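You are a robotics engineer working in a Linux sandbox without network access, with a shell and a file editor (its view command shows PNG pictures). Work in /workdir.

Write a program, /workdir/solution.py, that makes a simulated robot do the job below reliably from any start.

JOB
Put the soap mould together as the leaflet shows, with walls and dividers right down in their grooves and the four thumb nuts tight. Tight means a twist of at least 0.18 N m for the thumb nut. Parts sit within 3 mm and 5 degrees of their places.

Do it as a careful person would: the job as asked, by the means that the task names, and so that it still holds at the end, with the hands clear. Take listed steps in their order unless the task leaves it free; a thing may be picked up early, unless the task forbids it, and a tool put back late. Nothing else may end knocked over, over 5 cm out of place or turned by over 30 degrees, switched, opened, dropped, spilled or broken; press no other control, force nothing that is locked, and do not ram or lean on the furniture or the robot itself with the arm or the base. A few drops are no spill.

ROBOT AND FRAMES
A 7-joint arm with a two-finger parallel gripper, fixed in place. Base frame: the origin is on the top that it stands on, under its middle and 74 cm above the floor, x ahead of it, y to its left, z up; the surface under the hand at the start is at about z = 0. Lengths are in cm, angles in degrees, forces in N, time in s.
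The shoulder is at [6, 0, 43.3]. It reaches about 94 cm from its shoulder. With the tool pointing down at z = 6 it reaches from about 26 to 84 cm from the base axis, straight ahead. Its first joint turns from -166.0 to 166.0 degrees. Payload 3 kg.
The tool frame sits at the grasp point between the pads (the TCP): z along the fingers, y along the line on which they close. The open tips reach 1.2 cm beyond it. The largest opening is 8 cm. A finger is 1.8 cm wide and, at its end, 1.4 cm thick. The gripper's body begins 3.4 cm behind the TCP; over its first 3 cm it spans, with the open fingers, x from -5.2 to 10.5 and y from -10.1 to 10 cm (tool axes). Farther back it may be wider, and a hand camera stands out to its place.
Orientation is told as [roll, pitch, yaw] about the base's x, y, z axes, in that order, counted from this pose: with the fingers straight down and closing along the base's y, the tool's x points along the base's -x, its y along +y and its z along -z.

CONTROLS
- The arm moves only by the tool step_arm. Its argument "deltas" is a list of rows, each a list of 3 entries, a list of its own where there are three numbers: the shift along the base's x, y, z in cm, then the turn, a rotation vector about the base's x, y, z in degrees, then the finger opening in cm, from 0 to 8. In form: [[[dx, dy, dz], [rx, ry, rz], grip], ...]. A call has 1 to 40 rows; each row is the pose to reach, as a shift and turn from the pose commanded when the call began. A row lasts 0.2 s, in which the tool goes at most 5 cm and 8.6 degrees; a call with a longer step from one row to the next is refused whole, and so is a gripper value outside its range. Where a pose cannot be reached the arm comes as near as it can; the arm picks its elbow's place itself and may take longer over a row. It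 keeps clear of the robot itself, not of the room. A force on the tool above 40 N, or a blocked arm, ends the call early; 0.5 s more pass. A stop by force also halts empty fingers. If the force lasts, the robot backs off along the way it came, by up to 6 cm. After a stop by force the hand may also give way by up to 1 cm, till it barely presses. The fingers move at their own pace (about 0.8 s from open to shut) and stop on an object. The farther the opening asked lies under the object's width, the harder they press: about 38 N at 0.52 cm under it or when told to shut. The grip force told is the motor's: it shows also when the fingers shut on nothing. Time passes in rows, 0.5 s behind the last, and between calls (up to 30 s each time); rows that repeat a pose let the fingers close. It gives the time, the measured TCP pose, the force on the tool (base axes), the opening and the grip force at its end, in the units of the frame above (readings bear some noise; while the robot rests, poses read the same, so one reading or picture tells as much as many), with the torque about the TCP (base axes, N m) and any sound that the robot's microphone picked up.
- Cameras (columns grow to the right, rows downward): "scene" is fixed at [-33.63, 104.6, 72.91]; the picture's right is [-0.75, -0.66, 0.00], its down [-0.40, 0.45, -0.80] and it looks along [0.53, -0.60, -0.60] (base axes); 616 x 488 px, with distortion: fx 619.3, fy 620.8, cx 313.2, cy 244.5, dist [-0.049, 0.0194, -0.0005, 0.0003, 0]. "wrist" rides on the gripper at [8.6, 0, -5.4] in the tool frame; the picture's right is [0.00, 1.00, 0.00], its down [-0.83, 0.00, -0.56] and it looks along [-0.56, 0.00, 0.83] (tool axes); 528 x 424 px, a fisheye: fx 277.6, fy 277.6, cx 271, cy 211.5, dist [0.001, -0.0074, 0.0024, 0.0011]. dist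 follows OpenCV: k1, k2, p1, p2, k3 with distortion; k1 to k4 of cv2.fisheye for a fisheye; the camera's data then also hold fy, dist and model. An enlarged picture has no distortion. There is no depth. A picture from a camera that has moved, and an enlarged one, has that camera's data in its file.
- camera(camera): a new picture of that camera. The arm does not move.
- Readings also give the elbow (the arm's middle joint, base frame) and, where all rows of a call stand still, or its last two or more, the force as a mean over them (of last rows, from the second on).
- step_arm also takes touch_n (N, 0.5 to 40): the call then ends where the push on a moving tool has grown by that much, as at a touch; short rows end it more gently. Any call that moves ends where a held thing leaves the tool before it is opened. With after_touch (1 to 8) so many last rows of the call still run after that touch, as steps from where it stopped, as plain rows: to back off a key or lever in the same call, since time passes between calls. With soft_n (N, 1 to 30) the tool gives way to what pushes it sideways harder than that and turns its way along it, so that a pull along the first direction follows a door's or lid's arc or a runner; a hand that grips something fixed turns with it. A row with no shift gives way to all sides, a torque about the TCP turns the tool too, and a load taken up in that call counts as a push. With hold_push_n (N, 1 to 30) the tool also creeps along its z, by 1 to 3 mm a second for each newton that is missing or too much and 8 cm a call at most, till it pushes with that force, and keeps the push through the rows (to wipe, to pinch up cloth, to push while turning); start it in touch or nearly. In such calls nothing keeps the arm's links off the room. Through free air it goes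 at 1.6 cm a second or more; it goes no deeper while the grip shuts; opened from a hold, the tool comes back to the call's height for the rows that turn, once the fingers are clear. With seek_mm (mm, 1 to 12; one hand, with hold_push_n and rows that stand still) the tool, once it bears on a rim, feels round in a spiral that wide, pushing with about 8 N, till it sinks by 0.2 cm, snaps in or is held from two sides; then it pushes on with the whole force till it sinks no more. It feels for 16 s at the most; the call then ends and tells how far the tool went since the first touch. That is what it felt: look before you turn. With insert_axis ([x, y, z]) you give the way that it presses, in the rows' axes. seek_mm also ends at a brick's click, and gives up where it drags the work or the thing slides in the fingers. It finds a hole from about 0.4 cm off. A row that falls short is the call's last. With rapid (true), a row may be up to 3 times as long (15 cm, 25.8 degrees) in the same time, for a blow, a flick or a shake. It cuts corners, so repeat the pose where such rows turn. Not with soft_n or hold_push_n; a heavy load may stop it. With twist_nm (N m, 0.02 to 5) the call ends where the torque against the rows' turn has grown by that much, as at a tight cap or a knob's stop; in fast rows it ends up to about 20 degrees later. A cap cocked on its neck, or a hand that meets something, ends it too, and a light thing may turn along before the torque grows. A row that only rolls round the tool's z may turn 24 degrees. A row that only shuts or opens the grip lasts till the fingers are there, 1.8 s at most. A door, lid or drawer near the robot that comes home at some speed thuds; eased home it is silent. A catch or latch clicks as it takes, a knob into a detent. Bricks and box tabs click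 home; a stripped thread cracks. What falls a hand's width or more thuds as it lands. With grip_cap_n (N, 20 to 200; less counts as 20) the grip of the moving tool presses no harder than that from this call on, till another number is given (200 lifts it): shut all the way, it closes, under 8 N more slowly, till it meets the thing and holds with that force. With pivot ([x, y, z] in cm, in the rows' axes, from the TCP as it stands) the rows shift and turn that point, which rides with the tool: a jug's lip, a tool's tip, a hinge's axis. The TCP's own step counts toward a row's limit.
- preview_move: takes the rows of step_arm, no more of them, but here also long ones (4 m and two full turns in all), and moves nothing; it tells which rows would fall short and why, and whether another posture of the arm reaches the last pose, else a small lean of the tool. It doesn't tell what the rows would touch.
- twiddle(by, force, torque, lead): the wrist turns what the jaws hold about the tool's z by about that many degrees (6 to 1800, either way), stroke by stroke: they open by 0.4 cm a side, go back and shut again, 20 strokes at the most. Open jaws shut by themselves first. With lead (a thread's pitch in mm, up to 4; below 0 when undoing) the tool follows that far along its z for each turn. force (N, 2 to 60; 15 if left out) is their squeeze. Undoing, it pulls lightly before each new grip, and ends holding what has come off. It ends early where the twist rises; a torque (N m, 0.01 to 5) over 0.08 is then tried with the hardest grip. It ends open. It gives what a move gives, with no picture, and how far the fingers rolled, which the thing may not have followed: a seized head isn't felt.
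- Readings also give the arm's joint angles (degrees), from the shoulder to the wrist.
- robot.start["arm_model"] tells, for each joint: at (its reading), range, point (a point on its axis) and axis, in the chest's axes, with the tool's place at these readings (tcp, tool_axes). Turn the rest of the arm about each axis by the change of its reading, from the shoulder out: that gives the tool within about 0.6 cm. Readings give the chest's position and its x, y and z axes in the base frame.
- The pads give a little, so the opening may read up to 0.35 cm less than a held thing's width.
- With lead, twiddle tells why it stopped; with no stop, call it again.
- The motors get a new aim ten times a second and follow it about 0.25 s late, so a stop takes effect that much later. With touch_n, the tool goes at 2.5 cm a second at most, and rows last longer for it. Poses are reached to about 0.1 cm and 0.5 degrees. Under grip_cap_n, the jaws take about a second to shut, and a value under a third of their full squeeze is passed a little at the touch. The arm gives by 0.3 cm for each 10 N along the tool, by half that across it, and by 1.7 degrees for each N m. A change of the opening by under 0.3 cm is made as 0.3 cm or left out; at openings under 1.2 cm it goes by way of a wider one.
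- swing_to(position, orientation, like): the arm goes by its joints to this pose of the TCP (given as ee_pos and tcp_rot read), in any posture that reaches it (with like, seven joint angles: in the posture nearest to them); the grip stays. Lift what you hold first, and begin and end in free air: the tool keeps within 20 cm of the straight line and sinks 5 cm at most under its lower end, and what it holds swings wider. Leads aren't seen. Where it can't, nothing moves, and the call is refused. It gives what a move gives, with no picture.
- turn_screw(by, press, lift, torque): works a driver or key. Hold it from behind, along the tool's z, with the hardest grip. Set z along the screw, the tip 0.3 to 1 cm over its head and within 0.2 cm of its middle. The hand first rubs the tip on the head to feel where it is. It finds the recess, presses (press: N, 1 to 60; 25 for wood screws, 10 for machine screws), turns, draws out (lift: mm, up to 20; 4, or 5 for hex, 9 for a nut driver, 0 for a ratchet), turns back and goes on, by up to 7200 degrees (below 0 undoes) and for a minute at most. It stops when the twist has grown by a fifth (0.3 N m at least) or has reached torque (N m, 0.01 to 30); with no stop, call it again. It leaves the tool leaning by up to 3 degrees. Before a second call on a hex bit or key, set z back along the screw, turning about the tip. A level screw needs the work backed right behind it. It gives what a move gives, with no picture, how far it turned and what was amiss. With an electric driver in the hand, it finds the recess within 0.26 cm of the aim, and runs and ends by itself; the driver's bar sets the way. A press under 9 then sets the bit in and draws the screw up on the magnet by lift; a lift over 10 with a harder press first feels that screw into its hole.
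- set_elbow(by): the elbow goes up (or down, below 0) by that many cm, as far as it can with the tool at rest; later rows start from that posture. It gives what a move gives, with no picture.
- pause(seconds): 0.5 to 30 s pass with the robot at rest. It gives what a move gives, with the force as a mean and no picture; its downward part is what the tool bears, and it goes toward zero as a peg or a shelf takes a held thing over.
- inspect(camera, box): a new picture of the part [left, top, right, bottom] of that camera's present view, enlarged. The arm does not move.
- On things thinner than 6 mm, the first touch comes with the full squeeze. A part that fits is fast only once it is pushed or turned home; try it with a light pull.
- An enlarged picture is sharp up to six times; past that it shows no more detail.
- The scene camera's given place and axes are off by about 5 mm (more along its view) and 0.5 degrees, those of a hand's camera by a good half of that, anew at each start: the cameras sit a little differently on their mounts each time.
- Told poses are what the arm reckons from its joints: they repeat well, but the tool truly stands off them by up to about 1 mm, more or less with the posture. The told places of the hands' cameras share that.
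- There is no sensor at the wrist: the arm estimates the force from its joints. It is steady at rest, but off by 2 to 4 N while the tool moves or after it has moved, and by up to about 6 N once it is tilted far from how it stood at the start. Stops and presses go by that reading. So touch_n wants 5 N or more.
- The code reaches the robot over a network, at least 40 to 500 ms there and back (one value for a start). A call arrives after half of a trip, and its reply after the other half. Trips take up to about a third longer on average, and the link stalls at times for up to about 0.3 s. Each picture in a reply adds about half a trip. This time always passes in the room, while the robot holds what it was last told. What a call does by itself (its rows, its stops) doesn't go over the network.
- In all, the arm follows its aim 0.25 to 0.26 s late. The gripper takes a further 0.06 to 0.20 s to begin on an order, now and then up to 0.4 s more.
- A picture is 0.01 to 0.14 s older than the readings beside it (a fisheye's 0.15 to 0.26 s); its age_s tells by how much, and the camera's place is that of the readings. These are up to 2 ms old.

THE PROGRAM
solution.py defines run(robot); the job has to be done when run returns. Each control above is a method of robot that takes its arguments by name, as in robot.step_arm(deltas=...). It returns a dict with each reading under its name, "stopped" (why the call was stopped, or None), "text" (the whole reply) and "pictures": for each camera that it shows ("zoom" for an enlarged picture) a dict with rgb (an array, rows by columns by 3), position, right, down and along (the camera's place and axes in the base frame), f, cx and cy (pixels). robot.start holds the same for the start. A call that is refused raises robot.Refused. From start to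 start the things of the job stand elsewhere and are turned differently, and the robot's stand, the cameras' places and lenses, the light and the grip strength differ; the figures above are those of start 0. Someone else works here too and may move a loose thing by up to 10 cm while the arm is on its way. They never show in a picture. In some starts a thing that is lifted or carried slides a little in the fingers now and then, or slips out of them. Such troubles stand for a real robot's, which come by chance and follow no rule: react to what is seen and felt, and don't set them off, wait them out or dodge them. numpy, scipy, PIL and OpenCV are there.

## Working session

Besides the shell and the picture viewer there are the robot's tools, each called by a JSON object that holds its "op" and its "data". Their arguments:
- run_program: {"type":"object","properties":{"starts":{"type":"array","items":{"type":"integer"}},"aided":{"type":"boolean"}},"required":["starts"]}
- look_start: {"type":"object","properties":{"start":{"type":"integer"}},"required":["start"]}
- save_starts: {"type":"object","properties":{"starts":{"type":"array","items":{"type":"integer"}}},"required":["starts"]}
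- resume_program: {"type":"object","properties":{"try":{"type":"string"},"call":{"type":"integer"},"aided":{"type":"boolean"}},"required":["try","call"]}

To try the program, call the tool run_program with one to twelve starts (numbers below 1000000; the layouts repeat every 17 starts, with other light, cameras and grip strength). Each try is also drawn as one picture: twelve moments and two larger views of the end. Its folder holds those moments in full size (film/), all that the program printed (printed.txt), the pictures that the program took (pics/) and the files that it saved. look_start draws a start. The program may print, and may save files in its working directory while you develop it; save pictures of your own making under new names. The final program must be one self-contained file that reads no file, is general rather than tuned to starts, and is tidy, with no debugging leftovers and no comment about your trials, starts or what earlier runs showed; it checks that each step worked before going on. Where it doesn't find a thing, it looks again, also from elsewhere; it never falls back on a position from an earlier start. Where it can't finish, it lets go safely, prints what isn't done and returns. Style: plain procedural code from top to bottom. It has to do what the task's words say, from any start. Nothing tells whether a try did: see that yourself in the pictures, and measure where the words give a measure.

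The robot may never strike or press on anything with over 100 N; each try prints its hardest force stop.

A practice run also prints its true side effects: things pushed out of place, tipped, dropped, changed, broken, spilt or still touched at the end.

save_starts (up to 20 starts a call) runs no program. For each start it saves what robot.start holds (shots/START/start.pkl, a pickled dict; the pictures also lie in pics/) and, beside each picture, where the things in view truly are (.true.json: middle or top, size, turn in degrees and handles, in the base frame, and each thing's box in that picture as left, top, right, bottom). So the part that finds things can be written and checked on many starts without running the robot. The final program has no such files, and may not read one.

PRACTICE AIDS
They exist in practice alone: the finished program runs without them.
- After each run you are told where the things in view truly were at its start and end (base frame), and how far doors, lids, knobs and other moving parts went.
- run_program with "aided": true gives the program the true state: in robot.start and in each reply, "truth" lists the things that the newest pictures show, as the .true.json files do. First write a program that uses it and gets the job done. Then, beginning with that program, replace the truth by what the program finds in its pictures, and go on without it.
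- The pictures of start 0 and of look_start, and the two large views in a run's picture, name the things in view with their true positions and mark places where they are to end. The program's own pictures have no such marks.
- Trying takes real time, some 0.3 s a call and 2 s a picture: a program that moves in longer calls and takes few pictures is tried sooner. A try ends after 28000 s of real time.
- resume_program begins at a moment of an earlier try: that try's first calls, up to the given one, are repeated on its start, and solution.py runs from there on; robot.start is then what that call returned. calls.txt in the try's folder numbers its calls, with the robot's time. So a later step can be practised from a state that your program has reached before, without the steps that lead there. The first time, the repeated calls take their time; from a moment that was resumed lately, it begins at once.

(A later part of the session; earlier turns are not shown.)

```bash
cd /workdir; cat src/60_handle.py
```

```text
# ---------------------------------------------------------------- choosing how to take a part

def just_over(tool):
    """The tool drawn a little upward, square to its closing line."""
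    return shifted(tool, 1.5 * unit(UP - tool[:3, 1] * tool[2, 1]))


def way_in(tool, opening, skip=None):
    """The poses by which the hand comes down to a low pose, or None if they are not all free."""
    if not reachable(tool):
        return None
    low = just_over(tool)
    before = low @ pose([0, 0, -2.5])
    top = overhead(before)
    if top is None or not reachable(before):
        return None
    way = line(top, before, 2.0) + line(before, low, 1.3)
    return [top, before, low] if all(clearance(step, opening, skip) > 0.2 for step in way) else None


def straight_holds(part):
    """Ways to take a wall, divider or bar across its width, the handiest first.

    Each is the tool's pose, the opening and whether the part can be fitted in that hold. A flat part may be
    taken askew, so that the shutting fingers swing it into line.
    """
    kind, (length, width, height) = part.kind, part.kind.size
    rolls, skews = (0, -5, 5, -10, 10, -14, 14, -20, 20), (0, -12, 12, -20, 20, -28, 28, -36, 36)
    if height > width:
        rolls = skews = (0,)
    options = itertools.product((0, -0.3, 0.3, -0.6, 0.6, -0.9, 0.9), (0, -12, 12, -25, 25, 38), rolls, skews, (0, 180))
    options = [(3 * abs(share) + abs(pitch) / 15 + abs(roll) / 3 + abs(skew) / 9, share, pitch, roll, skew, side)
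               for share, pitch, roll, skew, side in options if not (roll and skew) and (pitch or not skew)]
    corners = [[(x, y, TIP) for x in (-0.6, 0.6)] for y in (-width / 2, width / 2)]
    for _, share, pitch, roll, skew, side in sorted(options):
        hold = level((0, 0, 0), side) @ level((share * (length / 2 - 1) - kind.offset, 0, 0), skew)
        hold = hold @ pose(axes=DOWN @ turn([roll, 0, 0]) @ turn([0, pitch, 0]))
        opening = width + 1.1 + abs(skew) / 18
        bites = -apply(hold, corners)[..., 2].min(1)
        depths = np.arange(kind.depth + TIP, min(0.3 * height, 1.2), -0.08)
        tools = [part.pose @ shifted(hold, UP * (bites.min() - bite)) for bite in depths]
        if clearance(tools[-1], opening) <= 0.08 or not reachable(tools[0]):
            continue
        for bite, tool in zip(depths, tools):
            if clearance(tool, opening) > 0.08:
                swung = apply(tool @ squared(inv(tool) @ part.pose), part_points(kind) * [1, 1, 0.6])
                if not skew or gaps(swung, obstacles(part)).min() > 0.1:
                    yield tool, opening, abs(roll) + abs(skew) == 0 and abs(share) < 0.5 and abs(pitch) < 20 and bite > 0.7
                break


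def nut_holds(nut):
    """Ways to take a nut by its knob, those that best let it be stood upright first."""
    axis, middle = nut.pose[:3, 2], apply(nut.pose, [0, 0, -KNOB_HEIGHT / 2])
    standing, opening = abs(axis[2]) > 0.8, NUT.size[1] + 1.0
    if standing:
        yaws = [(heading(S.base[:, 0]) + spin, 0.3 * abs(np.sin(np.radians(spin)))) for spin in range(0, 360, 15)]
    else:
        yaws = [(heading(axis) + side + spin, abs(spin) / 5) for side in (0, 180) for spin in range(-40, 41, 8)]
    spots = sorted((4 * lift ** 2 + 3 * abs(aside), lift, aside) for lift in (0, 0.3, 0.55, 0.8, 1.1)[:5 if standing else 3]
                   for aside in (0, -0.3, 0.3))
    for leans in ((0,), range(-32, 51, 8)) if axis[2] > 0.8 else (range(-32, 51, 8),):
        options = []
        for (yaw, cost), lean in itertools.product(yaws, leans):
            tool = leaning(middle, yaw, lean)
            needed = upright_lean(tool[:3, :3].T @ axis)
            cost += abs(needed - np.clip(needed, -30, 46)) / 7 + (abs(lean) + abs(needed)) / 30 + (lean / 50) ** 4
            if clearance(shifted(tool, UP * spots[-1][1]), opening, nut) < -0.3:
                continue
            for more, lift, aside in spots:
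                moved = shifted(tool, UP * lift + aside * level_way(yaw))
                room = clearance(moved, opening, nut)
                if room > 0.1:
                    ready = lean == 0 and axis[2] > 0.9 and lift < 1
                    options.append((cost + more + 14 * max(0.0, 0.35 - room) * ready, moved, ready))
                if room > (0.35 if lean == 0 else 0.1):
                    break
        for _, tool, ready in sorted(options, key=lambda option: option[0]):
            if reachable(tool):
                yield tool, opening, ready


def leaning(place, yaw, lean):
    """The tool leaning about its closing line; a lean above zero lifts its camera."""
    return hand_down(place, yaw) @ pose(axes=turn([0, lean, 0]))


def upright_lean(axis):
    """The lean at which an axis, given in the tool frame, points up."""
    return np.degrees(np.arctan2(axis[0], -axis[2]))


def squared(in_hand):
    """A part's pose in the hand once the pads have centred it and turned it square to them."""
    up = unit(in_hand[:3, 2] * [1, 0, 1])
    side = np.array([0, np.sign(in_hand[1, 1]) or 1.0, 0])
    return pose(axes=np.array([np.cross(side, up), side, up]).T) @ pose(inv(in_hand)[:3, 3] * [-1, 0, -1])


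def free_seats(kind):
    """Where a part of this kind may still go, from the measured base and the grooves that take it."""
    height = kind.size[2]
    if kind is SIDE:
        seats = [level((0, v * STUD_V, height), 90 + 90 * v) for v in (1, -1)]
    elif kind is END:
        seats = [level((9.6 * u, 0, height), 90 * u) for u in (1, -1)]
    elif kind is BAR:
        seats = [level((STUD_U * u, 0, SIDE.size[2] + height), yaw) for u in (1, -1) for yaw in (90, -90)]
    elif kind is NUT:
        seats = [pose((STUD_U * u, STUD_V * v, STUD_HEIGHT - kind.entry + height))
                 for u, v in ((1, 1), (-1, -1), (1, -1), (-1, 1))]
    else:
        seats = [level((0, 0, height), yaw + 90 * (kind is SHORT)) for yaw in (0, 180)]
    seats = [S.base @ seat for seat in seats]
    seats = [seat for seat in seats if all(apart(seat, part.pose) > 2 for part in of_kind(S.fitted, kind))]
    return [in_grooves(kind, seat) for seat in seats] if kind in (END, LONG, SHORT) else seats


def in_grooves(kind, seat):
    grooves = np.array([apply(part.pose, [place, part.kind.size[1] / 2 - depth, 0])
                        for part in S.fitted if part.kind.stuff == "wood" for place, _, depth in part.kind.notches])
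    a, b = (grooves[np.linalg.norm(grooves - apply(seat, [end * kind.size[0] / 2, 0, 0]), axis=1).argmin()] for end in (-1, 1))
    middle = (a + b) / 2
    if kind is SHORT:
        middle += (of_kind(S.fitted, LONG)[0].pose[:3, 3] - middle) / 3
    return level([*middle[:2], seat[2, 3]], heading(b - a))


def nearest_seat(part):
    return min(free_seats(part.kind), key=lambda seat: np.linalg.norm(seat - part.pose))


def usable_seat(part, in_hand):
    """The nearest free seat that the hand can bring a part to, or None."""
    for seat in sorted(free_seats(part.kind), key=lambda seat: apart(seat, part.pose)):
        tool = seat @ inv(in_hand)
        above = shifted(tool, UP * (part.kind.entry + 2.5))
        if clearance(tool, part.kind.size[1] + 1.0, part) > 0 and reachable(tool) and reachable(above):
            return seat
    return None


def plan_grasp(part):
    """A grasp that lets the part be fitted, or else one to lay it down better, or None."""
    stopgap, tried = None, 0
    for tool, opening, ready in nut_holds(part) if part.kind is NUT else straight_holds(part):
        tried += stopgap is not None
        if tried > 12:
            break
        if not ready and stopgap is not None:
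            continue
        if ready and part.kind is not NUT:
            ready = not is_fallen(part.kind) and usable_seat(part, inv(tool) @ part.pose) is not None
        grasp = Record(hold=inv(part.pose) @ tool, opening=opening, ready=ready, way=way_in(tool, opening, part))
        if grasp.way is not None and ready:
            return grasp
        if grasp.way is not None and stopgap is None:
            stopgap = grasp
    return stopgap


# ---------------------------------------------------------------- taking, holding and laying down

def go_down(way, opening):
    """Sets the fingers and follows a way in as far as its last stretch."""
    rise()
    if S.held is None:
        set_fingers(opening)
    travel(way[0])
    S.way_out = way[::-1]
    if not move(way[1]):
        raise Trouble("the way down is blocked")


def pick(part, grasp):
    """Takes a part and lifts it to travelling height."""
    kind = part.kind
    go_down(grasp.way, grasp.opening)
    confirm_place(part)
    tool = part.pose @ grasp.hold
    run_rows(line(S.aim, just_over(tool), 0.5) + line(just_over(tool), tool, 0.3), touch_n=7)
    if np.linalg.norm(S.aim[:3, 3] - tool[:3, 3]) > 0.3:
        raise Trouble(f"the fingers met something on the way to the {kind.name}")
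    grip(part)
    if kind is not NUT and ground(part.pose[:3, 3]) == BASE_TOP:
        ease_out(part)
    rise()


def ease_out(part):
    """Levels a part that rests askew on the mould while lifting it, so that it does not bind there."""
    length, _, height = part.kind.size
    middle = apply(part.pose, [0, 0, -height]) + UP * (height + length / 2 * abs(part.pose[2, 0]) + 0.3)
    move(level(middle, heading(part.pose[:, 0])) @ inv(part.in_hand), stride=0.25)
    S.way_out = []


def by_near_end(view, kind, frame):
    """A divider's pose, shifted along it so that the edges of its end under the camera lie where they show."""
    (length, width, height), lens = kind.size, apply(inv(frame), view.pose[:3, 3])
    sense, shifts = np.sign(lens[0]), np.arange(-1.3, 1.3, 0.02)
    reach, falls = length / 2 + sense * shifts, []
    for depth in (0, height):
        edge = np.array([[(sense * far, share * width, -depth) for share in (-0.15, 0, 0.15)] for far in reach])
        step = np.array([0.008 * sense * (lens[2] + depth), 0, 0])
        falls.append(sum(-np.sign(far) * colours(view, project(view, apply(frame, edge + far * step)))
                         for far in (-2, -1, 1, 2)).mean(1) @ LIKENESS[kind.stuff])
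    face = (abs(lens[0]) - reach) * (1 / lens[2] - 1 / (lens[2] + height))
    total = falls[0] + falls[1] * np.clip(face / 0.015 - 0.7, 0, 1)
    return frame @ pose([shifts[total.argmax()] - 0.04 * sense, 0, 0])


def grip(part):
    """Shuts the fingers on a part, and notes how it sits in them."""
    kind, frame, opening = part.kind, part.pose, S.opening
    width = set_fingers(0.0) + 0.1 * (kind is NUT)
    if not max(0.12, kind.size[1] - 0.4) < width < kind.size[1] + 0.4:
        set_fingers(opening)
        raise Trouble(f"the fingers did not get the {kind.name}")
    view = look()
    if kind is NUT:
        part.in_hand = squared(inv(view.tool) @ frame @ pose([0, 0, -KNOB_HEIGHT / 2])) @ pose([0, 0, KNOB_HEIGHT / 2])
    else:
        part.in_hand = squared(inv(view.tool) @ frame)
        frame = view.tool @ part.in_hand
        if kind in DIVIDERS:
            frame = by_near_end(view, kind, frame)
        frame, quality = fit([view], kind, frame, (0.04, 0.05, 0.02, 0.01, 0.1, 0.05), reaches=(0.15, 0.1))
        trace("gripped", inv(part.in_hand) @ inv(view.tool) @ frame, quality, width)
        if quality > 0.5:
            part.in_hand = inv(view.tool) @ frame
    part.lean, S.held = upright_lean(part.in_hand[:3, 2]), part
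    forget(part)


def confirm_place(part):
    """A last look from just above a part, which someone may have moved."""
    view = look()
    frame, quality = fit([view], part.kind, part.pose, (0.1, 0.1, 0.03, 0.3, 0.3, 0.5), reaches=(0.25, 0.12))
    trace("confirm", inv(part.pose) @ frame, quality)
    if quality < (0.15 if part.kind is NUT else 0.3):
        raise Trouble(f"the {part.kind.name} is not where it was")
    if quality > 0.6:
        part.pose = frame


def check_hold(part, allowed=3.5):
    """Looks at the part in the hand; notes if it has slid, or turned by more than is allowed, and tells so."""
    view, kind, results = look(), part.kind, []
    for drop, pitch in itertools.product((0, 0.7, 1.4, 2.1) if kind is not BAR else (0, 0.5), (0, -5, 5, -12, 12)):
        guess = view.tool @ pose([0, 0, drop], turn([0, pitch, 0])) @ part.in_hand
        frame, quality = fit([view], kind, guess, (0.15, 0.02, 0.5, 0.01, 3, 0.05), reaches=(0.3, 0.12, 0.06))
        results.append((quality + 0.08 * (not results), inv(view.tool) @ frame))
    quality, in_hand = max(results, key=lambda result: result[0])
    change = inv(part.in_hand) @ in_hand
    slid = quality > 0.5 and (abs(change[2, 3]) > 0.25 or tilt(change) > allowed)
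    trace("held", change, quality, slid)
    if slid:
        part.in_hand = in_hand
    return view, slid


def free_spots(kind):
    """Level poses for a part on free stretches of the board or the table, the nearest and roomiest first.

    Those for a fallen part lie beside the board, with y pointing away from it.
    """
    things = [(into, half) for into, half in obstacles() if (half[:2] < 30).all()]
    corner = np.array([kind.size[0] / 2 + 1, kind.size[1] / 2 + 1, 0])
    outline, spots = box_points(-corner, corner, 1.5), []
    places = itertools.product(range(-37, 38, 2), np.arange(-28.5, 10, 1.5), (0,) if kind is NUT else (0, 90, 45, -45))
    if is_fallen(kind):
        (left, near, _), (right, far, _) = np.array(BOARD) + [[-BESIDE], [BESIDE]]
        places = [(u, v, yaw) for u in range(-35, 36, 2) for v, yaw in ((near, 180), (far, 0))]
        places += [(u, v, yaw) for v in range(-14, 9, 2) for u, yaw in ((left, 90), (right, -90))]
    for u, v, yaw in places:
        frame = S.base @ level((u, v, 0), yaw)
        reach, foot = np.linalg.norm(frame[:2, 3] - SHOULDER), apply(frame, outline)
        if 33 < reach < 76 and np.ptp(ground(foot)) == 0:
            floor = ground(foot[0])
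            room = min(3.0, box_gaps(foot + UP * (floor + 0.8 - BASE_TOP), things).min())
            if room > 0.4:
                cost = apart(frame, S.aim) / 12 - room + abs(reach - 48) / 8 + max(0, v) / 3 + (floor < BOARD_TOP)
                spots.append((cost + 4 * (reach > 68), shifted(frame, UP * (floor + kind.size[2] - BASE_TOP))))
    return [frame for _, frame in sorted(spots, key=lambda spot: spot[0])]


def handy(kind, spot):
    """Whether the hand has room for what comes next to a wall, divider or bar at a spot."""
    if is_fallen(kind):
        return tipping_way(kind, spot) is not None
    holds = [spot @ hand_down((0, 0, 0.4 - kind.depth), yaw) for yaw in (0, 180)]
    return any(clearance(hold, kind.size[1] + 1.1) > 0.3 and reachable(hold) for hold in holds)


def resting_tools(part):
    """Tool poses that would put the held part down on a free spot, a nut as nearly upright as it can."""
    spots = free_spots(part.kind)
    if part.kind is not NUT:
        sides = TOP_OUTWARD.get(part.kind.name, (0, 180)) if is_fallen(part.kind) else (0, 180)
        for spot in spots:
            for side in sides if handy(part.kind, spot) else ():
                yield spot @ level((0, 0, 0), side) @ inv(part.in_hand)
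        return
    needed, rims = upright_lean(part.in_hand[:3, 2]), apply(part.in_hand, np.vstack(nut_rims()))
    for share in (1, 0.9, 0.8, 0.5, 0):
        for spot, spin in itertools.product(spots[:150:6], range(0, 360, 30)):
            tool = leaning([*spot[:2, 3], 0], heading(S.aim[:, 1]) - 90 + spin, share * np.clip(needed, -33, 50))
            nut = tool @ part.in_hand
            regrasps = [leaning(spot[:3, 3], heading(nut[:, 2]) + side, lean) for side, lean in ((0, 45), (180, -32))]
            if tilt(nut) < 12 or not share or any(clearance(hand, 3.6) > 0.3 and reachable(hand) for hand in regrasps):
                yield shifted(tool, UP * (ground(spot[:3, 3]) - apply(tool, rims)[:, 2].min()))


def lower_to_rest(part):
    """Brings the held part down on a free spot."""
    opening = part.kind.size[1] + 1.0
    for tool in resting_tools(part):
        for lift in (0, 0.25, 0.5):
            way = clearance(shifted(tool, UP * lift), opening) > 0.02 and way_in(shifted(tool, UP * lift), opening)
            if way:
                go_down(way, opening)
                run_rows(line(S.aim, way[2], 0.5) + line(way[2], shifted(tool, UP * (lift or -0.4)), 0.15), touch_n=6)
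                return
    raise Trouble(f"there is no room to put the {part.kind.name} down")


def release(part, gap=1.0):
    S.held = None
    set_fingers(min(8.0, max(part.kind.size[1], S.reading["gripper_width"]) + gap))


def lay_down(part):
    lower_to_rest(part)
    trace("laid", part.pose)
    release(part)
    S.loose.insert(0, part)
    rise()


def grip_afresh(part):
    """Stands a divider that has slid on the board, and takes it again at the proper depth without leaving it."""
    kind = part.kind
    lower_to_rest(part)
    part.pose = on_floor(kind, part.pose)
    release(part, 0.4)
    S.loose.insert(0, part)
    hold = hand_down(part.pose[:3, 3], heading(S.aim[:, 1]) - 90) @ pose([kind.offset, 0, kind.depth])
    move(hold, stride=0.4, touch_n=7)
    S.way_out = []
    grip(part)
    rise()


def tipper(kind, spot, yaw, angle):
    """The pose of the shut fingers at the outer rim of a fallen part that leans so steeply on the board's edge."""
    _, width, thickness = kind.size
    sine, cosine = np.sin(np.radians(angle)), np.cos(np.radians(angle))
    out = max(min(BOARD_TOP / cosine, thickness) * sine + width * cosine - 0.1, thickness + 0.1)
    return spot @ hand_down((0, out + 0.9 - BESIDE, np.clip(width * sine - 0.4, 0.1, width - 1.2) + TIP - thickness), yaw)


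def tipping_way(kind, spot, skip=None):
    """The tool's yaw, its pose just beyond a fallen part at a spot beside the board and the way there, or None."""
    for yaw in (-90, 90):
        start = shifted(tipper(kind, spot, yaw, 0), spot[:3, 1] * (BESIDE - kind.size[1] / 2 + 0.7))
        poses = [start] + [tipper(kind, spot, yaw, angle) for angle in (0, 89)]
        if all(clearance(shifted(tool, 0.3 * UP), 0.0, skip) > 0.2 and reachable(tool) for tool in poses):
            way = way_in(start, 0.0)
            if way is not None:
                return yaw, start, way
    return None


def stand_up(part):
    """Lays a fallen part beside the board, pushes its foot against the board's edge and tips it upright there."""
    kind = part.kind
    lay_down(part)
    spot = level([*part.pose[:2, 3], kind.size[2]], heading(part.pose[:, 0]))
    spot = spot @ level((0, 0, 0), 180 * (ground(apply(spot, [0, BESIDE + 2, 0])) > 0))
    found = tipping_way(kind, spot, part)
    if found is None:
        raise Trouble(f"there is no room to stand the {kind.name} up")
    yaw, start, way = found
    go_down(way, 0.0)
    move(start, stride=0.3)
    home = tipper(kind, spot, yaw, 0)
    move(shifted(home, -0.8 * spot[:3, 1]), stride=0.15, touch_n=7)
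    beyond = apply(inv(spot), S.aim[:3, 3])[1] - apply(inv(spot), home[:3, 3])[1]
    trace("pushed", beyond, S.reading["contact_force"])
    if abs(beyond) < 0.7:
        spot = spot @ pose([0, beyond - 0.1, 0])
        run_rows([tipper(kind, spot, yaw, angle) for angle in np.linspace(0, 89, 36)])
        trace("tipped", S.reading["contact_force"])
        part.kind = next(other for other in KIT if other.name == kind.name)
        part.pose = on_floor(part.kind, spot @ pose([0, kind.size[2] / 2 - BESIDE, 0]))
    move(shifted(S.aim, 1.5 * spot[:3, 1]), stride=0.2)
    S.way_out = []
    rise()


def drag(part):
    """Draws a part that cannot be gripped to where there is more room, with the shut fingertips on its top."""
    kind, shifts = part.kind, []
    points, boxes = apply(part.pose, part_points(kind)) + 0.3 * UP, obstacles(part)
    room = min(0.2, gaps(points, boxes).min() - 0.05)
    for yaw in range(0, 360, 15):
        free = itertools.takewhile(lambda far: gaps(points + far * level_way(yaw), boxes).min() > room, range(1, 8))
        shifts += [far * level_way(yaw) for far in free][1:]

    def awkwardness(shift):
        place = part.pose[:3, 3] + shift
        hand = hand_down(place + 0.6 * UP, heading(part.pose[:, 0]))
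        room = min(0.3, clearance(hand, kind.size[1] + 3.0, part), box_gaps(points + shift + 0.5 * UP, boxes).min())
        return max(0.0, abs(np.linalg.norm(place[:2] - SHOULDER) - 52) - 18) - 8 * room + abs(np.linalg.norm(shift) - 4) / 4

    tops = apply(part.pose, [(x, 0, 0) for x in (0, -3, 3, -6, 6)])
    if kind is NUT:
        tops = [[*apply(part.pose, [0, 0, -KNOB_HEIGHT / 2])[:2], apply(part.pose, nut_rims()[0])[:, 2].max()]]
    for shift, lean, top, yaw in itertools.product(sorted(shifts, key=awkwardness)[:4], (0, 20, 38), tops, range(0, 360, 20)):
        tool = leaning(top, yaw, lean) @ pose([0.8 * (lean > 0), 0, -TIP])
        if all(clearance(end, 0.0, part) > 0.3 and reachable(end) for end in (tool, shifted(tool, shift))):
            way = way_in(tool, 0.0, part)
            if way is not None:
                trace("drag", tool, shift)
                go_down(way, 0.0)
                if not move(shifted(tool, -0.8 * UP), stride=0.15, touch_n=5):
                    move(shifted(S.aim, shift), stride=0.4, hold_push_n=7)
                    part.pose, S.way_out = shifted(part.pose, shift), []
                rise()
                return
    raise Trouble(f"the {kind.name} cannot be reached")
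```

```bash
cd /workdir; cat src/70_job.py; cat dev/hooks.py; cat dev/hook_topple.py; cat dev/hook_x.py
```

```text
# ---------------------------------------------------------------- fitting walls, dividers and bars

def search_offsets(step):
    """Level offsets to try, from none outward."""
    yield from [np.zeros(3)] * 2
    for radius, count in ((1, 4), (1.5, 8), (2.6, 10)):
        for angle in (np.arange(count) * (count // 2 + 1 if count > 4 else 1)) * 360 / count:
            yield step * radius * level_way(angle)


def well_held(part):
    """Whether a part hangs straight enough and deep enough in the fingers to be fitted as it is."""
    tips = apply(inv(part.in_hand), [0, 0, TIP])
    return tips[2] < -min(1.3, 0.38 * part.kind.size[2]) and abs(upright_lean(part.in_hand[:3, 2]) - part.lean) < 6


def over(part, seat, height):
    """The tool's pose that holds a part so high over a seat."""
    return shifted(seat @ inv(part.in_hand), UP * height)


def hover(part):
    """Brings the held part over a free seat, gripping it afresh if it has slid, and measures that seat."""
    kind = part.kind
    for _ in range(5):
        seat = usable_seat(part, part.in_hand) if well_held(part) else None
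        top = None if seat is None else overhead(over(part, seat, kind.entry + 2.5))
        if top is not None:
            if apart(S.aim, top) > 2:
                travel(top)
            move(over(part, seat, kind.entry + 2.0), touch_n=8)
            view, _ = check_hold(part)
            if well_held(part):
                remeasure_mould(view, 0.05, [part_box(kind, view.tool @ part.in_hand)])
                return min(free_seats(kind), key=lambda other: np.linalg.norm(other - seat))
        if kind not in DIVIDERS:
            break
        grip_afresh(part)
    raise Trouble(f"the {kind.name} cannot be brought to its place in this hold")


def lower_in(part, seat):
    """Lowers the held part for as long as it gets on; tells how high its ends stay over the seat."""
    kind, height = part.kind, part.kind.entry + 0.4
    move(over(part, seat, height), stride=1.0)
    for _ in range(6):
        if height > kind.entry - 0.5:
            move(over(part, seat, kind.entry - 0.7), stride=0.1, touch_n=5)
        else:
            low = over(part, seat, min(height, 0.4))
            run_rows(line(S.aim, low, 0.4) + line(low, over(part, seat, -1.0), 0.1), touch_n=8)
        if abs(S.aim[2, 3] - over(part, seat, 0)[2, 3]) > 0.17:
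            check_hold(part, 2.5)
        ends = apply(S.aim @ part.in_hand, [(x * kind.size[0], 0, 0) for x in (-0.5, 0.5)])[:, 2] - seat[2, 3]
        before, height = height, ends.max()
        trace("push", ends)
        if ends.mean() < 0.3 or height > min(before, kind.entry) - 0.1 or not well_held(part):
            break
    return ends


def insert(part):
    """Brings the held part into its seat, feeling for the way in."""
    check_hold(part)
    for number, offset in enumerate(search_offsets(0.08)):
        if number in (0, 1, 6, 14) or not well_held(part):
            seat = hover(part)
        ends = lower_in(part, seat @ pose(offset))
        trace("tap", number, ends)
        if ends.mean() < 0.5 and ends.max() < 0.8:
            return
        move(shifted(S.aim, UP * (part.kind.entry + 0.5 - ends.min())), stride=1.0)
    raise Trouble(f"the {part.kind.name} does not go in")


def in_seat(part, frame):
    change = inv(nearest_seat(part)) @ frame
    trace("seated?", change)
    return np.linalg.norm(change[:3, 3]) < 0.3 and tilt(change) < 1.5 and abs(heading(change[:, 0])) < 2.5


def note_seated(part):
    """Looks whether a part that was let go is right down in its seat; if it is not, it counts as loose again."""
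    kind, view = part.kind, look_at_mould()
    remeasure_mould(view, 0.15, [part_box(kind, nearest_seat(part))])
    seat, blockers = nearest_seat(part), part_boxes(S.fitted)
    frame, quality = fit([view], kind, seat, (0.1, 0.1, 0.2, 0.01, 0.7, 0.4), blockers, (0.25, 0.12, 0.1))
    trace("seat quality", quality)
    if quality > 0.6 and in_seat(part, frame):
        part.pose = fit([view], kind, seat, (0.1, 0.1, 0.003, 0.01, 0.01, 0.4), blockers, (0.2, 0.1))[0]
        S.fitted.append(part)
    else:
        S.loose.insert(0, part)


def put_in(part):
    insert(part)
    release(part)
    note_seated(part)


# ---------------------------------------------------------------- the thumb nuts

def turning_yaw(seat):
    """A yaw of the tool over a seat from which it can turn clockwise by more than half a turn."""
    return heading(seat[:2, 3] - SHOULDER) + 160


def stud_in(view, tip):
    """The middle of the bright stud tip in its dark hole near a point, or None."""
    grain = 0.015
    flat, _, points = plan_view(view, tip, 1.3, grain)
    shade = np.log(flat[..., 2] + 10)
    bright = np.clip((shade - np.median(shade) - 0.2) / 0.6, 0, 1).astype(np.float32)
    radius = grain * np.hypot(*np.mgrid[-30:31, -30:31])
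    disc, rim = radius < STUD_RADIUS, (radius > STUD_RADIUS + 0.03) & (radius < STUD_RADIUS + 0.14)
    match = cv2.filter2D(bright, -1, (disc / disc.sum() - rim / rim.sum()).astype(np.float32))[30:-30, 30:-30]
    trace("stud", points[30:-30, 30:-30][match > match.max() - 0.03].mean(0) - tip, match.max())
    return points[30:-30, 30:-30][match > match.max() - 0.03].mean(0) if match.max() > 0.5 else None


def stud_under(seat):
    """The seat of a nut, set right by a close look at its stud from above; None if no bare stud shows."""
    tip = seat[:3, 3] + UP * (NUT.entry - NUT.size[2])
    go_to_lookout(tip, 12.0, turning_yaw(seat) - 115, 0.03)
    found = stud_in(look_closely(tip, 1.5), tip)
    return None if found is None else shifted(seat, found - tip)


def start_nut(nut, seat):
    """Sets the held nut on its stud and turns it till a light pull finds the thread holding."""
    def above(height, offset, spin=0):
        return hand_down(seat[:3, 3] + offset + UP * height, turning_yaw(seat) - spin) @ pose(-nut.in_hand[:3, 3])

    for offset in itertools.islice(search_offsets(0.12), 1, 8):
        top = overhead(above(NUT.entry + 1.2, offset))
        if top is None:
            raise Trouble("the thumb nut cannot be brought to its stud")
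        travel(top)
        move(above(NUT.entry + 1.2, offset), stride=1.0)
        move(above(0, offset), stride=0.1, touch_n=5)
        height = S.aim[2, 3] - above(0, offset)[2, 3]
        trace("nut touch", height)
        if height > NUT.entry + 0.5:
            raise Trouble("the thumb nut has slid in the fingers")
        if height > 0.25:
            run_rows([above(height, offset, spin) for spin in range(10, 231, 10)], hold_push_n=5)
            before = S.aim[2, 3]
            move(shifted(S.aim, UP * 0.6), stride=0.1, touch_n=7)
            trace("nut start", before - above(0, offset)[2, 3], S.aim[2, 3] - before)
            if S.aim[2, 3] - before < 0.35:
                return
    raise Trouble("the thumb nut does not take the thread")


def twist_nut(nut, height, most):
    """Takes hold of a nut so high over its seat and turns it by up to an angle; tells whether it came tight."""
    set_fingers(NUT.size[1] + 1.2)
    if not move(hand_down(nut.pose[:3, 3] + UP * (height - 0.5), heading(S.aim[:, 1]) - 90), stride=0.5, touch_n=8):
        raise Trouble("the fingers met something on the way to a thumb nut")
    for angle, torque in [(min(most, 900), TWIST)] * int(np.ceil(most / 900)) + [(180, LEAST_TWIST)]:
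        S.reading = S.robot.twiddle(by=angle, lead=THREAD_LEAD, torque=torque)
        S.aim, S.opening = measured(), S.reading["gripper_width"]
        nut.rolled += S.reading["fingers rolled"]
        trace("twiddle", S.reading["fingers rolled"], S.reading["ee_pos"], S.reading["stopped"])
        if "rose to the torque" in str(S.reading["stopped"]) and nut.rolled > LEAST_ROLL:
            return True
    return False


def screw_on(nut, seat):
    """Starts the held nut on its stud and runs it down."""
    start_nut(nut, seat)
    release(nut, 1.2)
    nut.pose, nut.rolled = seat, 0.0
    S.fitted.append(nut)
    if not twist_nut(nut, NUT.entry - 0.12, 2700) and stud_under(seat) is not None:
        S.loose.insert(0, S.fitted.pop())


def nut_is_tight(nut):
    """Tightens a fitted nut once more, and tells whether it is right down and has its twist."""
    low = hand_down(nut.pose[:3, 3] + 2 * UP, turning_yaw(nut.pose) - 60)
    for most in (120, 2700, 900):
        try:
            top = overhead(low)
            go_down([shifted(low, 4 * UP) if top is None else top, low], NUT.size[1] + 1.2)
            S.way_out = []
            if twist_nut(nut, 0.1, most):
                return True
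        except (Trouble, S.robot.Refused) as trouble:
            print(f"Trying again: {trouble}.")
    return False


# ---------------------------------------------------------------- the job

def prepare(robot):
    S.robot, S.reading = robot, robot.start
    S.model, S.chest = robot.start["arm_model"], np.array(robot.start["chest position"])
    S.aim, S.opening, S.way_out, S.held, S.dropped = measured(), 8.0, [], None, None
    S.body_points = np.vstack([box_points(low, high, 1.4) for low, high in HAND_BOXES] +
                              [[(x, y, z) for x, z in CAMERA_OUTLINE for y in (-1.4, 0, 1.4)]])
    S.fixtures, S.racks, S.loose, S.fitted, S.false_spots = [box(pose(), *STAND)], [], [], [], []
    S.mounts, S.lens_error, S.base = [], pose(), S.aim


def advance(kind):
    """Takes one part of this kind to its seat, or at least to a handier place."""
    part = locate(kind)
    if kind is not NUT and not is_fallen(part.kind) and in_seat(part, part.pose):
        forget(part)
        S.fitted.append(part)
        return
    grasp = plan_grasp(part)
    trace("plan", grasp and (fmt(grasp.hold), grasp.ready))
    if grasp is None:
        if part.put_off or missing(kind) + len(of_kind(S.loose, kind)) == 1:
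            drag(part)
        part.put_off = True
    elif kind is NUT and grasp.ready:
        seat = free_seats(NUT)[0]
        found = stud_under(seat)
        pick(part, grasp)
        screw_on(part, seat if found is None else found)
    else:
        pick(part, grasp)
        if is_fallen(part.kind):
            stand_up(part)
        elif grasp.ready or kind in DIVIDERS:
            put_in(part)
        else:
            lay_down(part)


def recover():
    """After a mishap: sees to the part in the hand, or looks whether a lost one fell into its seat."""
    if S.held is not None and S.held.kind in DIVIDERS:
        grip_afresh(S.held)
        put_in(S.held)
    elif S.held is not None:
        lay_down(S.held)
    part, S.dropped = S.dropped, None
    if part is not None and part.kind in KIT[:5] and ground(part.pose[:3, 3]) == BASE_TOP:
        note_seated(part)
    elif part is not None:
        S.loose.insert(0, loose_part(part.kind, on_floor(part.kind, part.pose)))
    rise()


def fit_one(kind):
    """Keeps at it till one more part of this kind is in its place."""
    count, deadline = len(S.fitted), S.reading["t"] + PATIENCE
    for _ in range(25):
        try:
            recover()
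            if len(S.fitted) == count:
                advance(kind)
        except (Trouble, S.robot.Refused) as trouble:
            print(f"Trying again: {trouble}.")
        if len(S.fitted) > count:
            return
        if S.reading["t"] > deadline:
            break
    raise Trouble(f"a {kind.name} and what comes after it are not in place")


def clear_hand():
    """Puts down what is still held, if need be right below, and takes the hand up and away."""
    try:
        if S.held is not None:
            lay_down(S.held)
    except Trouble:
        if S.held is not None:
            move(shifted(S.aim, -UP * S.aim[2, 3]), stride=0.4, touch_n=6)
            release(S.held)
    rise()
    go_to_lookout(S.base[:3, 3], 26.0)


def run(robot):
    prepare(robot)
    try:
        survey()
        for kind in KIT:
            for _ in range(kind.count):
                fit_one(kind)
        if not all([nut_is_tight(nut) for nut in of_kind(S.fitted, NUT)]):
            raise Trouble("a thumb nut is not tight")
        print("The mould is put together.")
    except (Trouble, robot.Refused) as trouble:
        print(f"Not finished: {trouble}.")
    try:
        clear_hand()
    except (Trouble, robot.Refused) as trouble:
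        print(f"The hand is not clear: {trouble}.")


import pickle, time
np.set_printoptions(precision=2,suppress=True,legacy='1.25',linewidth=200)
LF=open('log.pkl','wb'); CAP=2300
LOG=[]; _wv=wrist_view; _run=run
def fmt(a):
    if isinstance(a,np.ndarray) and a.shape==(4,4):
        return str(a[:3,3].round(2))+str(Rotation.from_matrix(a[:3,:3]).as_euler('xyz',degrees=True).round(1))
    if isinstance(a,(float,np.floating)): return f'{a:.2f}'
    return str(a)
TR=open('trace.txt','w')
def trace(*a): print(f"{S.reading['t']:.0f} #{len(LOG)-1}",*map(fmt,a),file=TR,flush=True)
_print=print
def print(*a,**k):
    if 'file' not in k: trace('PRINT',*a)
    _print(*a,**k)
def wrist_view(picture):
    import sys,copy
    p=dict(picture); f=sys._getframe(1); names=[]
    while f and len(names)<3:
        if f.f_code.co_name not in('look','look_closely'): names.append(f.f_code.co_name)
        f=f.f_back
    p['tag']=names[0]; p['rep']={k:v for k,v in S.reading.items() if k not in('pictures','truth','arm_model')}; p['aim']=S.aim; p['truth']=S.truth
    p['state']=dict(lens=S.lens_error,base=getattr(S,'base',None),loose=[(q.kind.name,q.pose) for q in S.loose],fitted=[(q.kind.name,q.pose) for q in S.fitted],held=S.held and (S.held.kind.name,getattr(S.held,'in_hand',None)),racks=list(S.racks))
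    p['rgb']=np.asarray(p['rgb'],np.uint8); pickle.dump(p,LF); LF.flush(); LOG.append(0); return _wv(picture)
class Spy:
    def __init__(s,r): s.r=r; s.start=r.start; s.Refused=r.Refused
    def __getattr__(s,n):
        def call(**k):
            if S.reading['t']>CAP: raise SystemError('time cap')
            out=getattr(s.r,n)(**k)
            if n in('camera','inspect'): S.truth=out.get('truth')
            if n in('step_arm','swing_to') and out['stopped'] and 'changed by as much' not in out['stopped']: trace('STOP',n,out['stopped'][:110],out['ee_pos'])
            return out
        return call
QUICK=True
if QUICK:
    CAP=1400
    def twist_nut(*a): return True
    def nut_is_tight(n): return True
def run(robot):
    S.truth=None; t=time.time()
    try: _run(Spy(robot))
    finally:
        trace('real time',round(time.time()-t),'cpu',round(time.process_time()))

import os
RNG=np.random.default_rng(int.from_bytes(os.urandom(4),'little'))
def in_grooves(kind,seat): return seat
def put_in(part):
    print('OK picked standing', part.kind.name); raise SystemExit
def tr(name):
    return [(t['centre'],t['yaw'],t['tilt']) for t in S.truth or [] if t['name']==name and min(np.hypot(*(np.array(t['centre'][:2])-o[:2,3])) for o in OTHER)>1]
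OTHER=[pose()]
def run(robot):
    global CAP
    S.truth=None; r=Spy(robot); prepare(r); survey()
    kind=[SIDE,END,LONG,SHORT][RNG.integers(4)]
    parts=of_kind(S.loose,kind); RNG.shuffle(parts)
    if len(parts)>1: OTHER.append(parts[1].pose); S.racks+=part_boxes(parts[1:]); forget(parts[1]); set_base(S.base); kind.count=FALLEN[kind.name].count=1
    part=locate(kind); pick(part,plan_grasp(part))
    if kind is SIDE or RNG.random()<.5:
        tool=next(t for t in (s@inv(part.in_hand) for s in free_spots(FALLEN[kind.name] if RNG.random()<.0 else kind)) if reachable(t))
        tool=shifted(tool,UP*3.5)
    else:
        tool=shifted(S.aim,UP*(9.5-S.aim[2,3])+S.base[:3,0]*RNG.uniform(-2,2))
    travel(overhead(tool)); tool=tool@pose(axes=turn([RNG.choice([-1,1])*(32 if kind is SIDE else 22),0,0])); move(shifted(tool,UP*1.5))
    part.pose=S.aim@part.in_hand; S.held=None; set_fingers(8.0); S.dropped=part; S.way_out=[]
    move(shifted(S.aim@pose(axes=turn([0,0,0])),UP*8)); look(); print('dropped',kind.name,tr(kind.name))
    CAP=S.reading['t']+260
    fit_one(kind)

PRE=RNG.choice([.2,.3,.45])
def stand_up(part):
    kind = part.kind
    lay_down(part)
    spot = level([*part.pose[:2, 3], kind.size[2]], heading(part.pose[:, 0]))
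    spot = spot @ level((0, 0, 0), 180 * (ground(apply(spot, [0, BESIDE + 2, 0])) > 0))
    yaw, start, way = tipping_way(kind, spot, part)
    go_down(way, 0.0)
    home=tipper(kind,spot,yaw,0)
    def show(a):
        S.reading=S.robot.pause(seconds=.5); look()
        trace('X',a,np.round(apply(inv(home),S.aim[:3,3]),2),np.round(apply(inv(home),measured()[:3,3]),2),S.reading['ee_pos'][2],S.reading['contact_force'],tr(kind.name))
    move(start, stride=0.3)
    move(shifted(home, -0.8 * spot[:3, 1]), stride=0.15, touch_n=7)
    show('at stop')
    beyond=apply(inv(spot),S.aim[:3,3])[1]-apply(inv(spot),home[:3,3])[1]
    sp=spot@pose([0,beyond-PRE,0]); run_rows([tipper(kind,sp,yaw,0)]*2); show(PRE)
    sp2=spot@pose([0,beyond-.1,0])
    angles=np.linspace(0,89,36)
    for k in range(0,36,6):
        run_rows([tipper(kind,sp if a<50 else sp2,yaw,a) for a in angles[k:k+6]]); show(angles[k+5].round())
    move(shifted(S.aim,1.5*spot[:3,1]),stride=.2); show('back'); print('tipped',PRE,tr(kind.name))
    raise SystemExit
```

```bash
cd /workdir; cat dev/ed.py; cat dev/t2.py | head -50; cat dev/fk.sh; ls runs 2>/dev/null | tail -5; ls | head -40; nproc
```

```text
def sub(f,a,b,n=1):
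    f='/workdir/src/'+f if not '/' in f else f
    s=open(f).read(); assert s.count(a)>=1,(f,a); open(f,'w').write(s.replace(a,b,n))
def func(f,name,text):
    import re
    f='/workdir/src/'+f; s=open(f).read(); i=s.index(f'def {name}(')
    m=re.search(r'\n\n\n(?=\S)',s[i:]); j=i+m.start() if m else len(s.rstrip('\n'))
    open(f,'w').write(s[:i]+text.strip('\n')+s[j:])
import sys; sys.path.insert(0,'/workdir/dev')
exec(open('/workdir/dev/off.py').read())
offline()
ims=[]
for s,idx,n,pair in ((0,(13,14),SIDE,(15,16)),(1,(12,13,14),SIDE,(13,14)),(3,(12,13,14),SIDE,(13,14)),(4,(12,13,14),SIDE,(13,14)),(6,(17,18,19,20),END,(19,20)),(9,(17,18,19),END,(18,19)),(9,(19,),END,(22,23))):
    L=load(f'028_start{s}'); K=FALLEN[n.name]; g=None
    for i in idx:
        p=L[i]; restore(p); v=vw(p); t=time.time()
        S.loose=[q for q in S.loose if q.kind is not n]
        tr=[t for t in p['truth'] if t['name']==n.name]
        S.loose+=[loose_part(n,level([*t['centre'][:2],5.7],t['yaw'])) for t in tr if t['tilt']<5 and s]
        r=sightings([v],K); print(s,i,p['tag'],[(f[:3,3].round(1),round(heading(f[:,0]))) for f,_ in r],[(t['centre'],t['yaw'],t['tilt']) for t in tr if t['tilt']>5])
        if r: g=r[0][0]
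    views=[vw(L[i]) for i in pair]
    from_two_sides=lambda *a: views
    if g is None: continue
    t=time.time(); f,q=measure_fallen(loose_part(K,g),0); print('   ',apply(f,[0,0,-K.size[2]/2]),Rotation.from_matrix(f[:3,:3]).as_euler('xyz',degrees=True),q,[contrast(v,K,[f],S.screens+part_boxes(S.loose)).round(2) for v in views])
    ims+=[cut(draw(v,K,f,k=2),v,f[:3,3],260,k=2) for v in views[-1:]]
while len(ims)<6: ims.append(ims[0]*0)
cv2.imwrite('/tmp/a.png',np.vstack([np.hstack(ims[:3]),np.hstack(ims[-3:])])[...,::-1])
#!/bin/bash
cd /workdir
(OMP_NUM_THREADS=1 timeout 570 python3 dev/fake.py "[1,3,6,8,0,2,4,5,7]" > /tmp/f1.txt 2>&1 & OMP_NUM_THREADS=1 timeout 570 python3 dev/fake.py "[14,10,15,13,9,11,12,16]" >/tmp/f2.txt 2>&1; wait); cat /tmp/f1.txt /tmp/f2.txt | grep -v "put together\|UNREACH" | sed 's/  */ /g; s/laid .*/L/' | cut -c1-120| tr '\n' ' ' | sed 's/==/\n==/g' | cut -c1-400
028_start5
028_start6
028_start7
028_start8
028_start9
__pycache__
dev
mk.sh
pics
rs.sh
runs
shots
solution.py
src
start0
2
```

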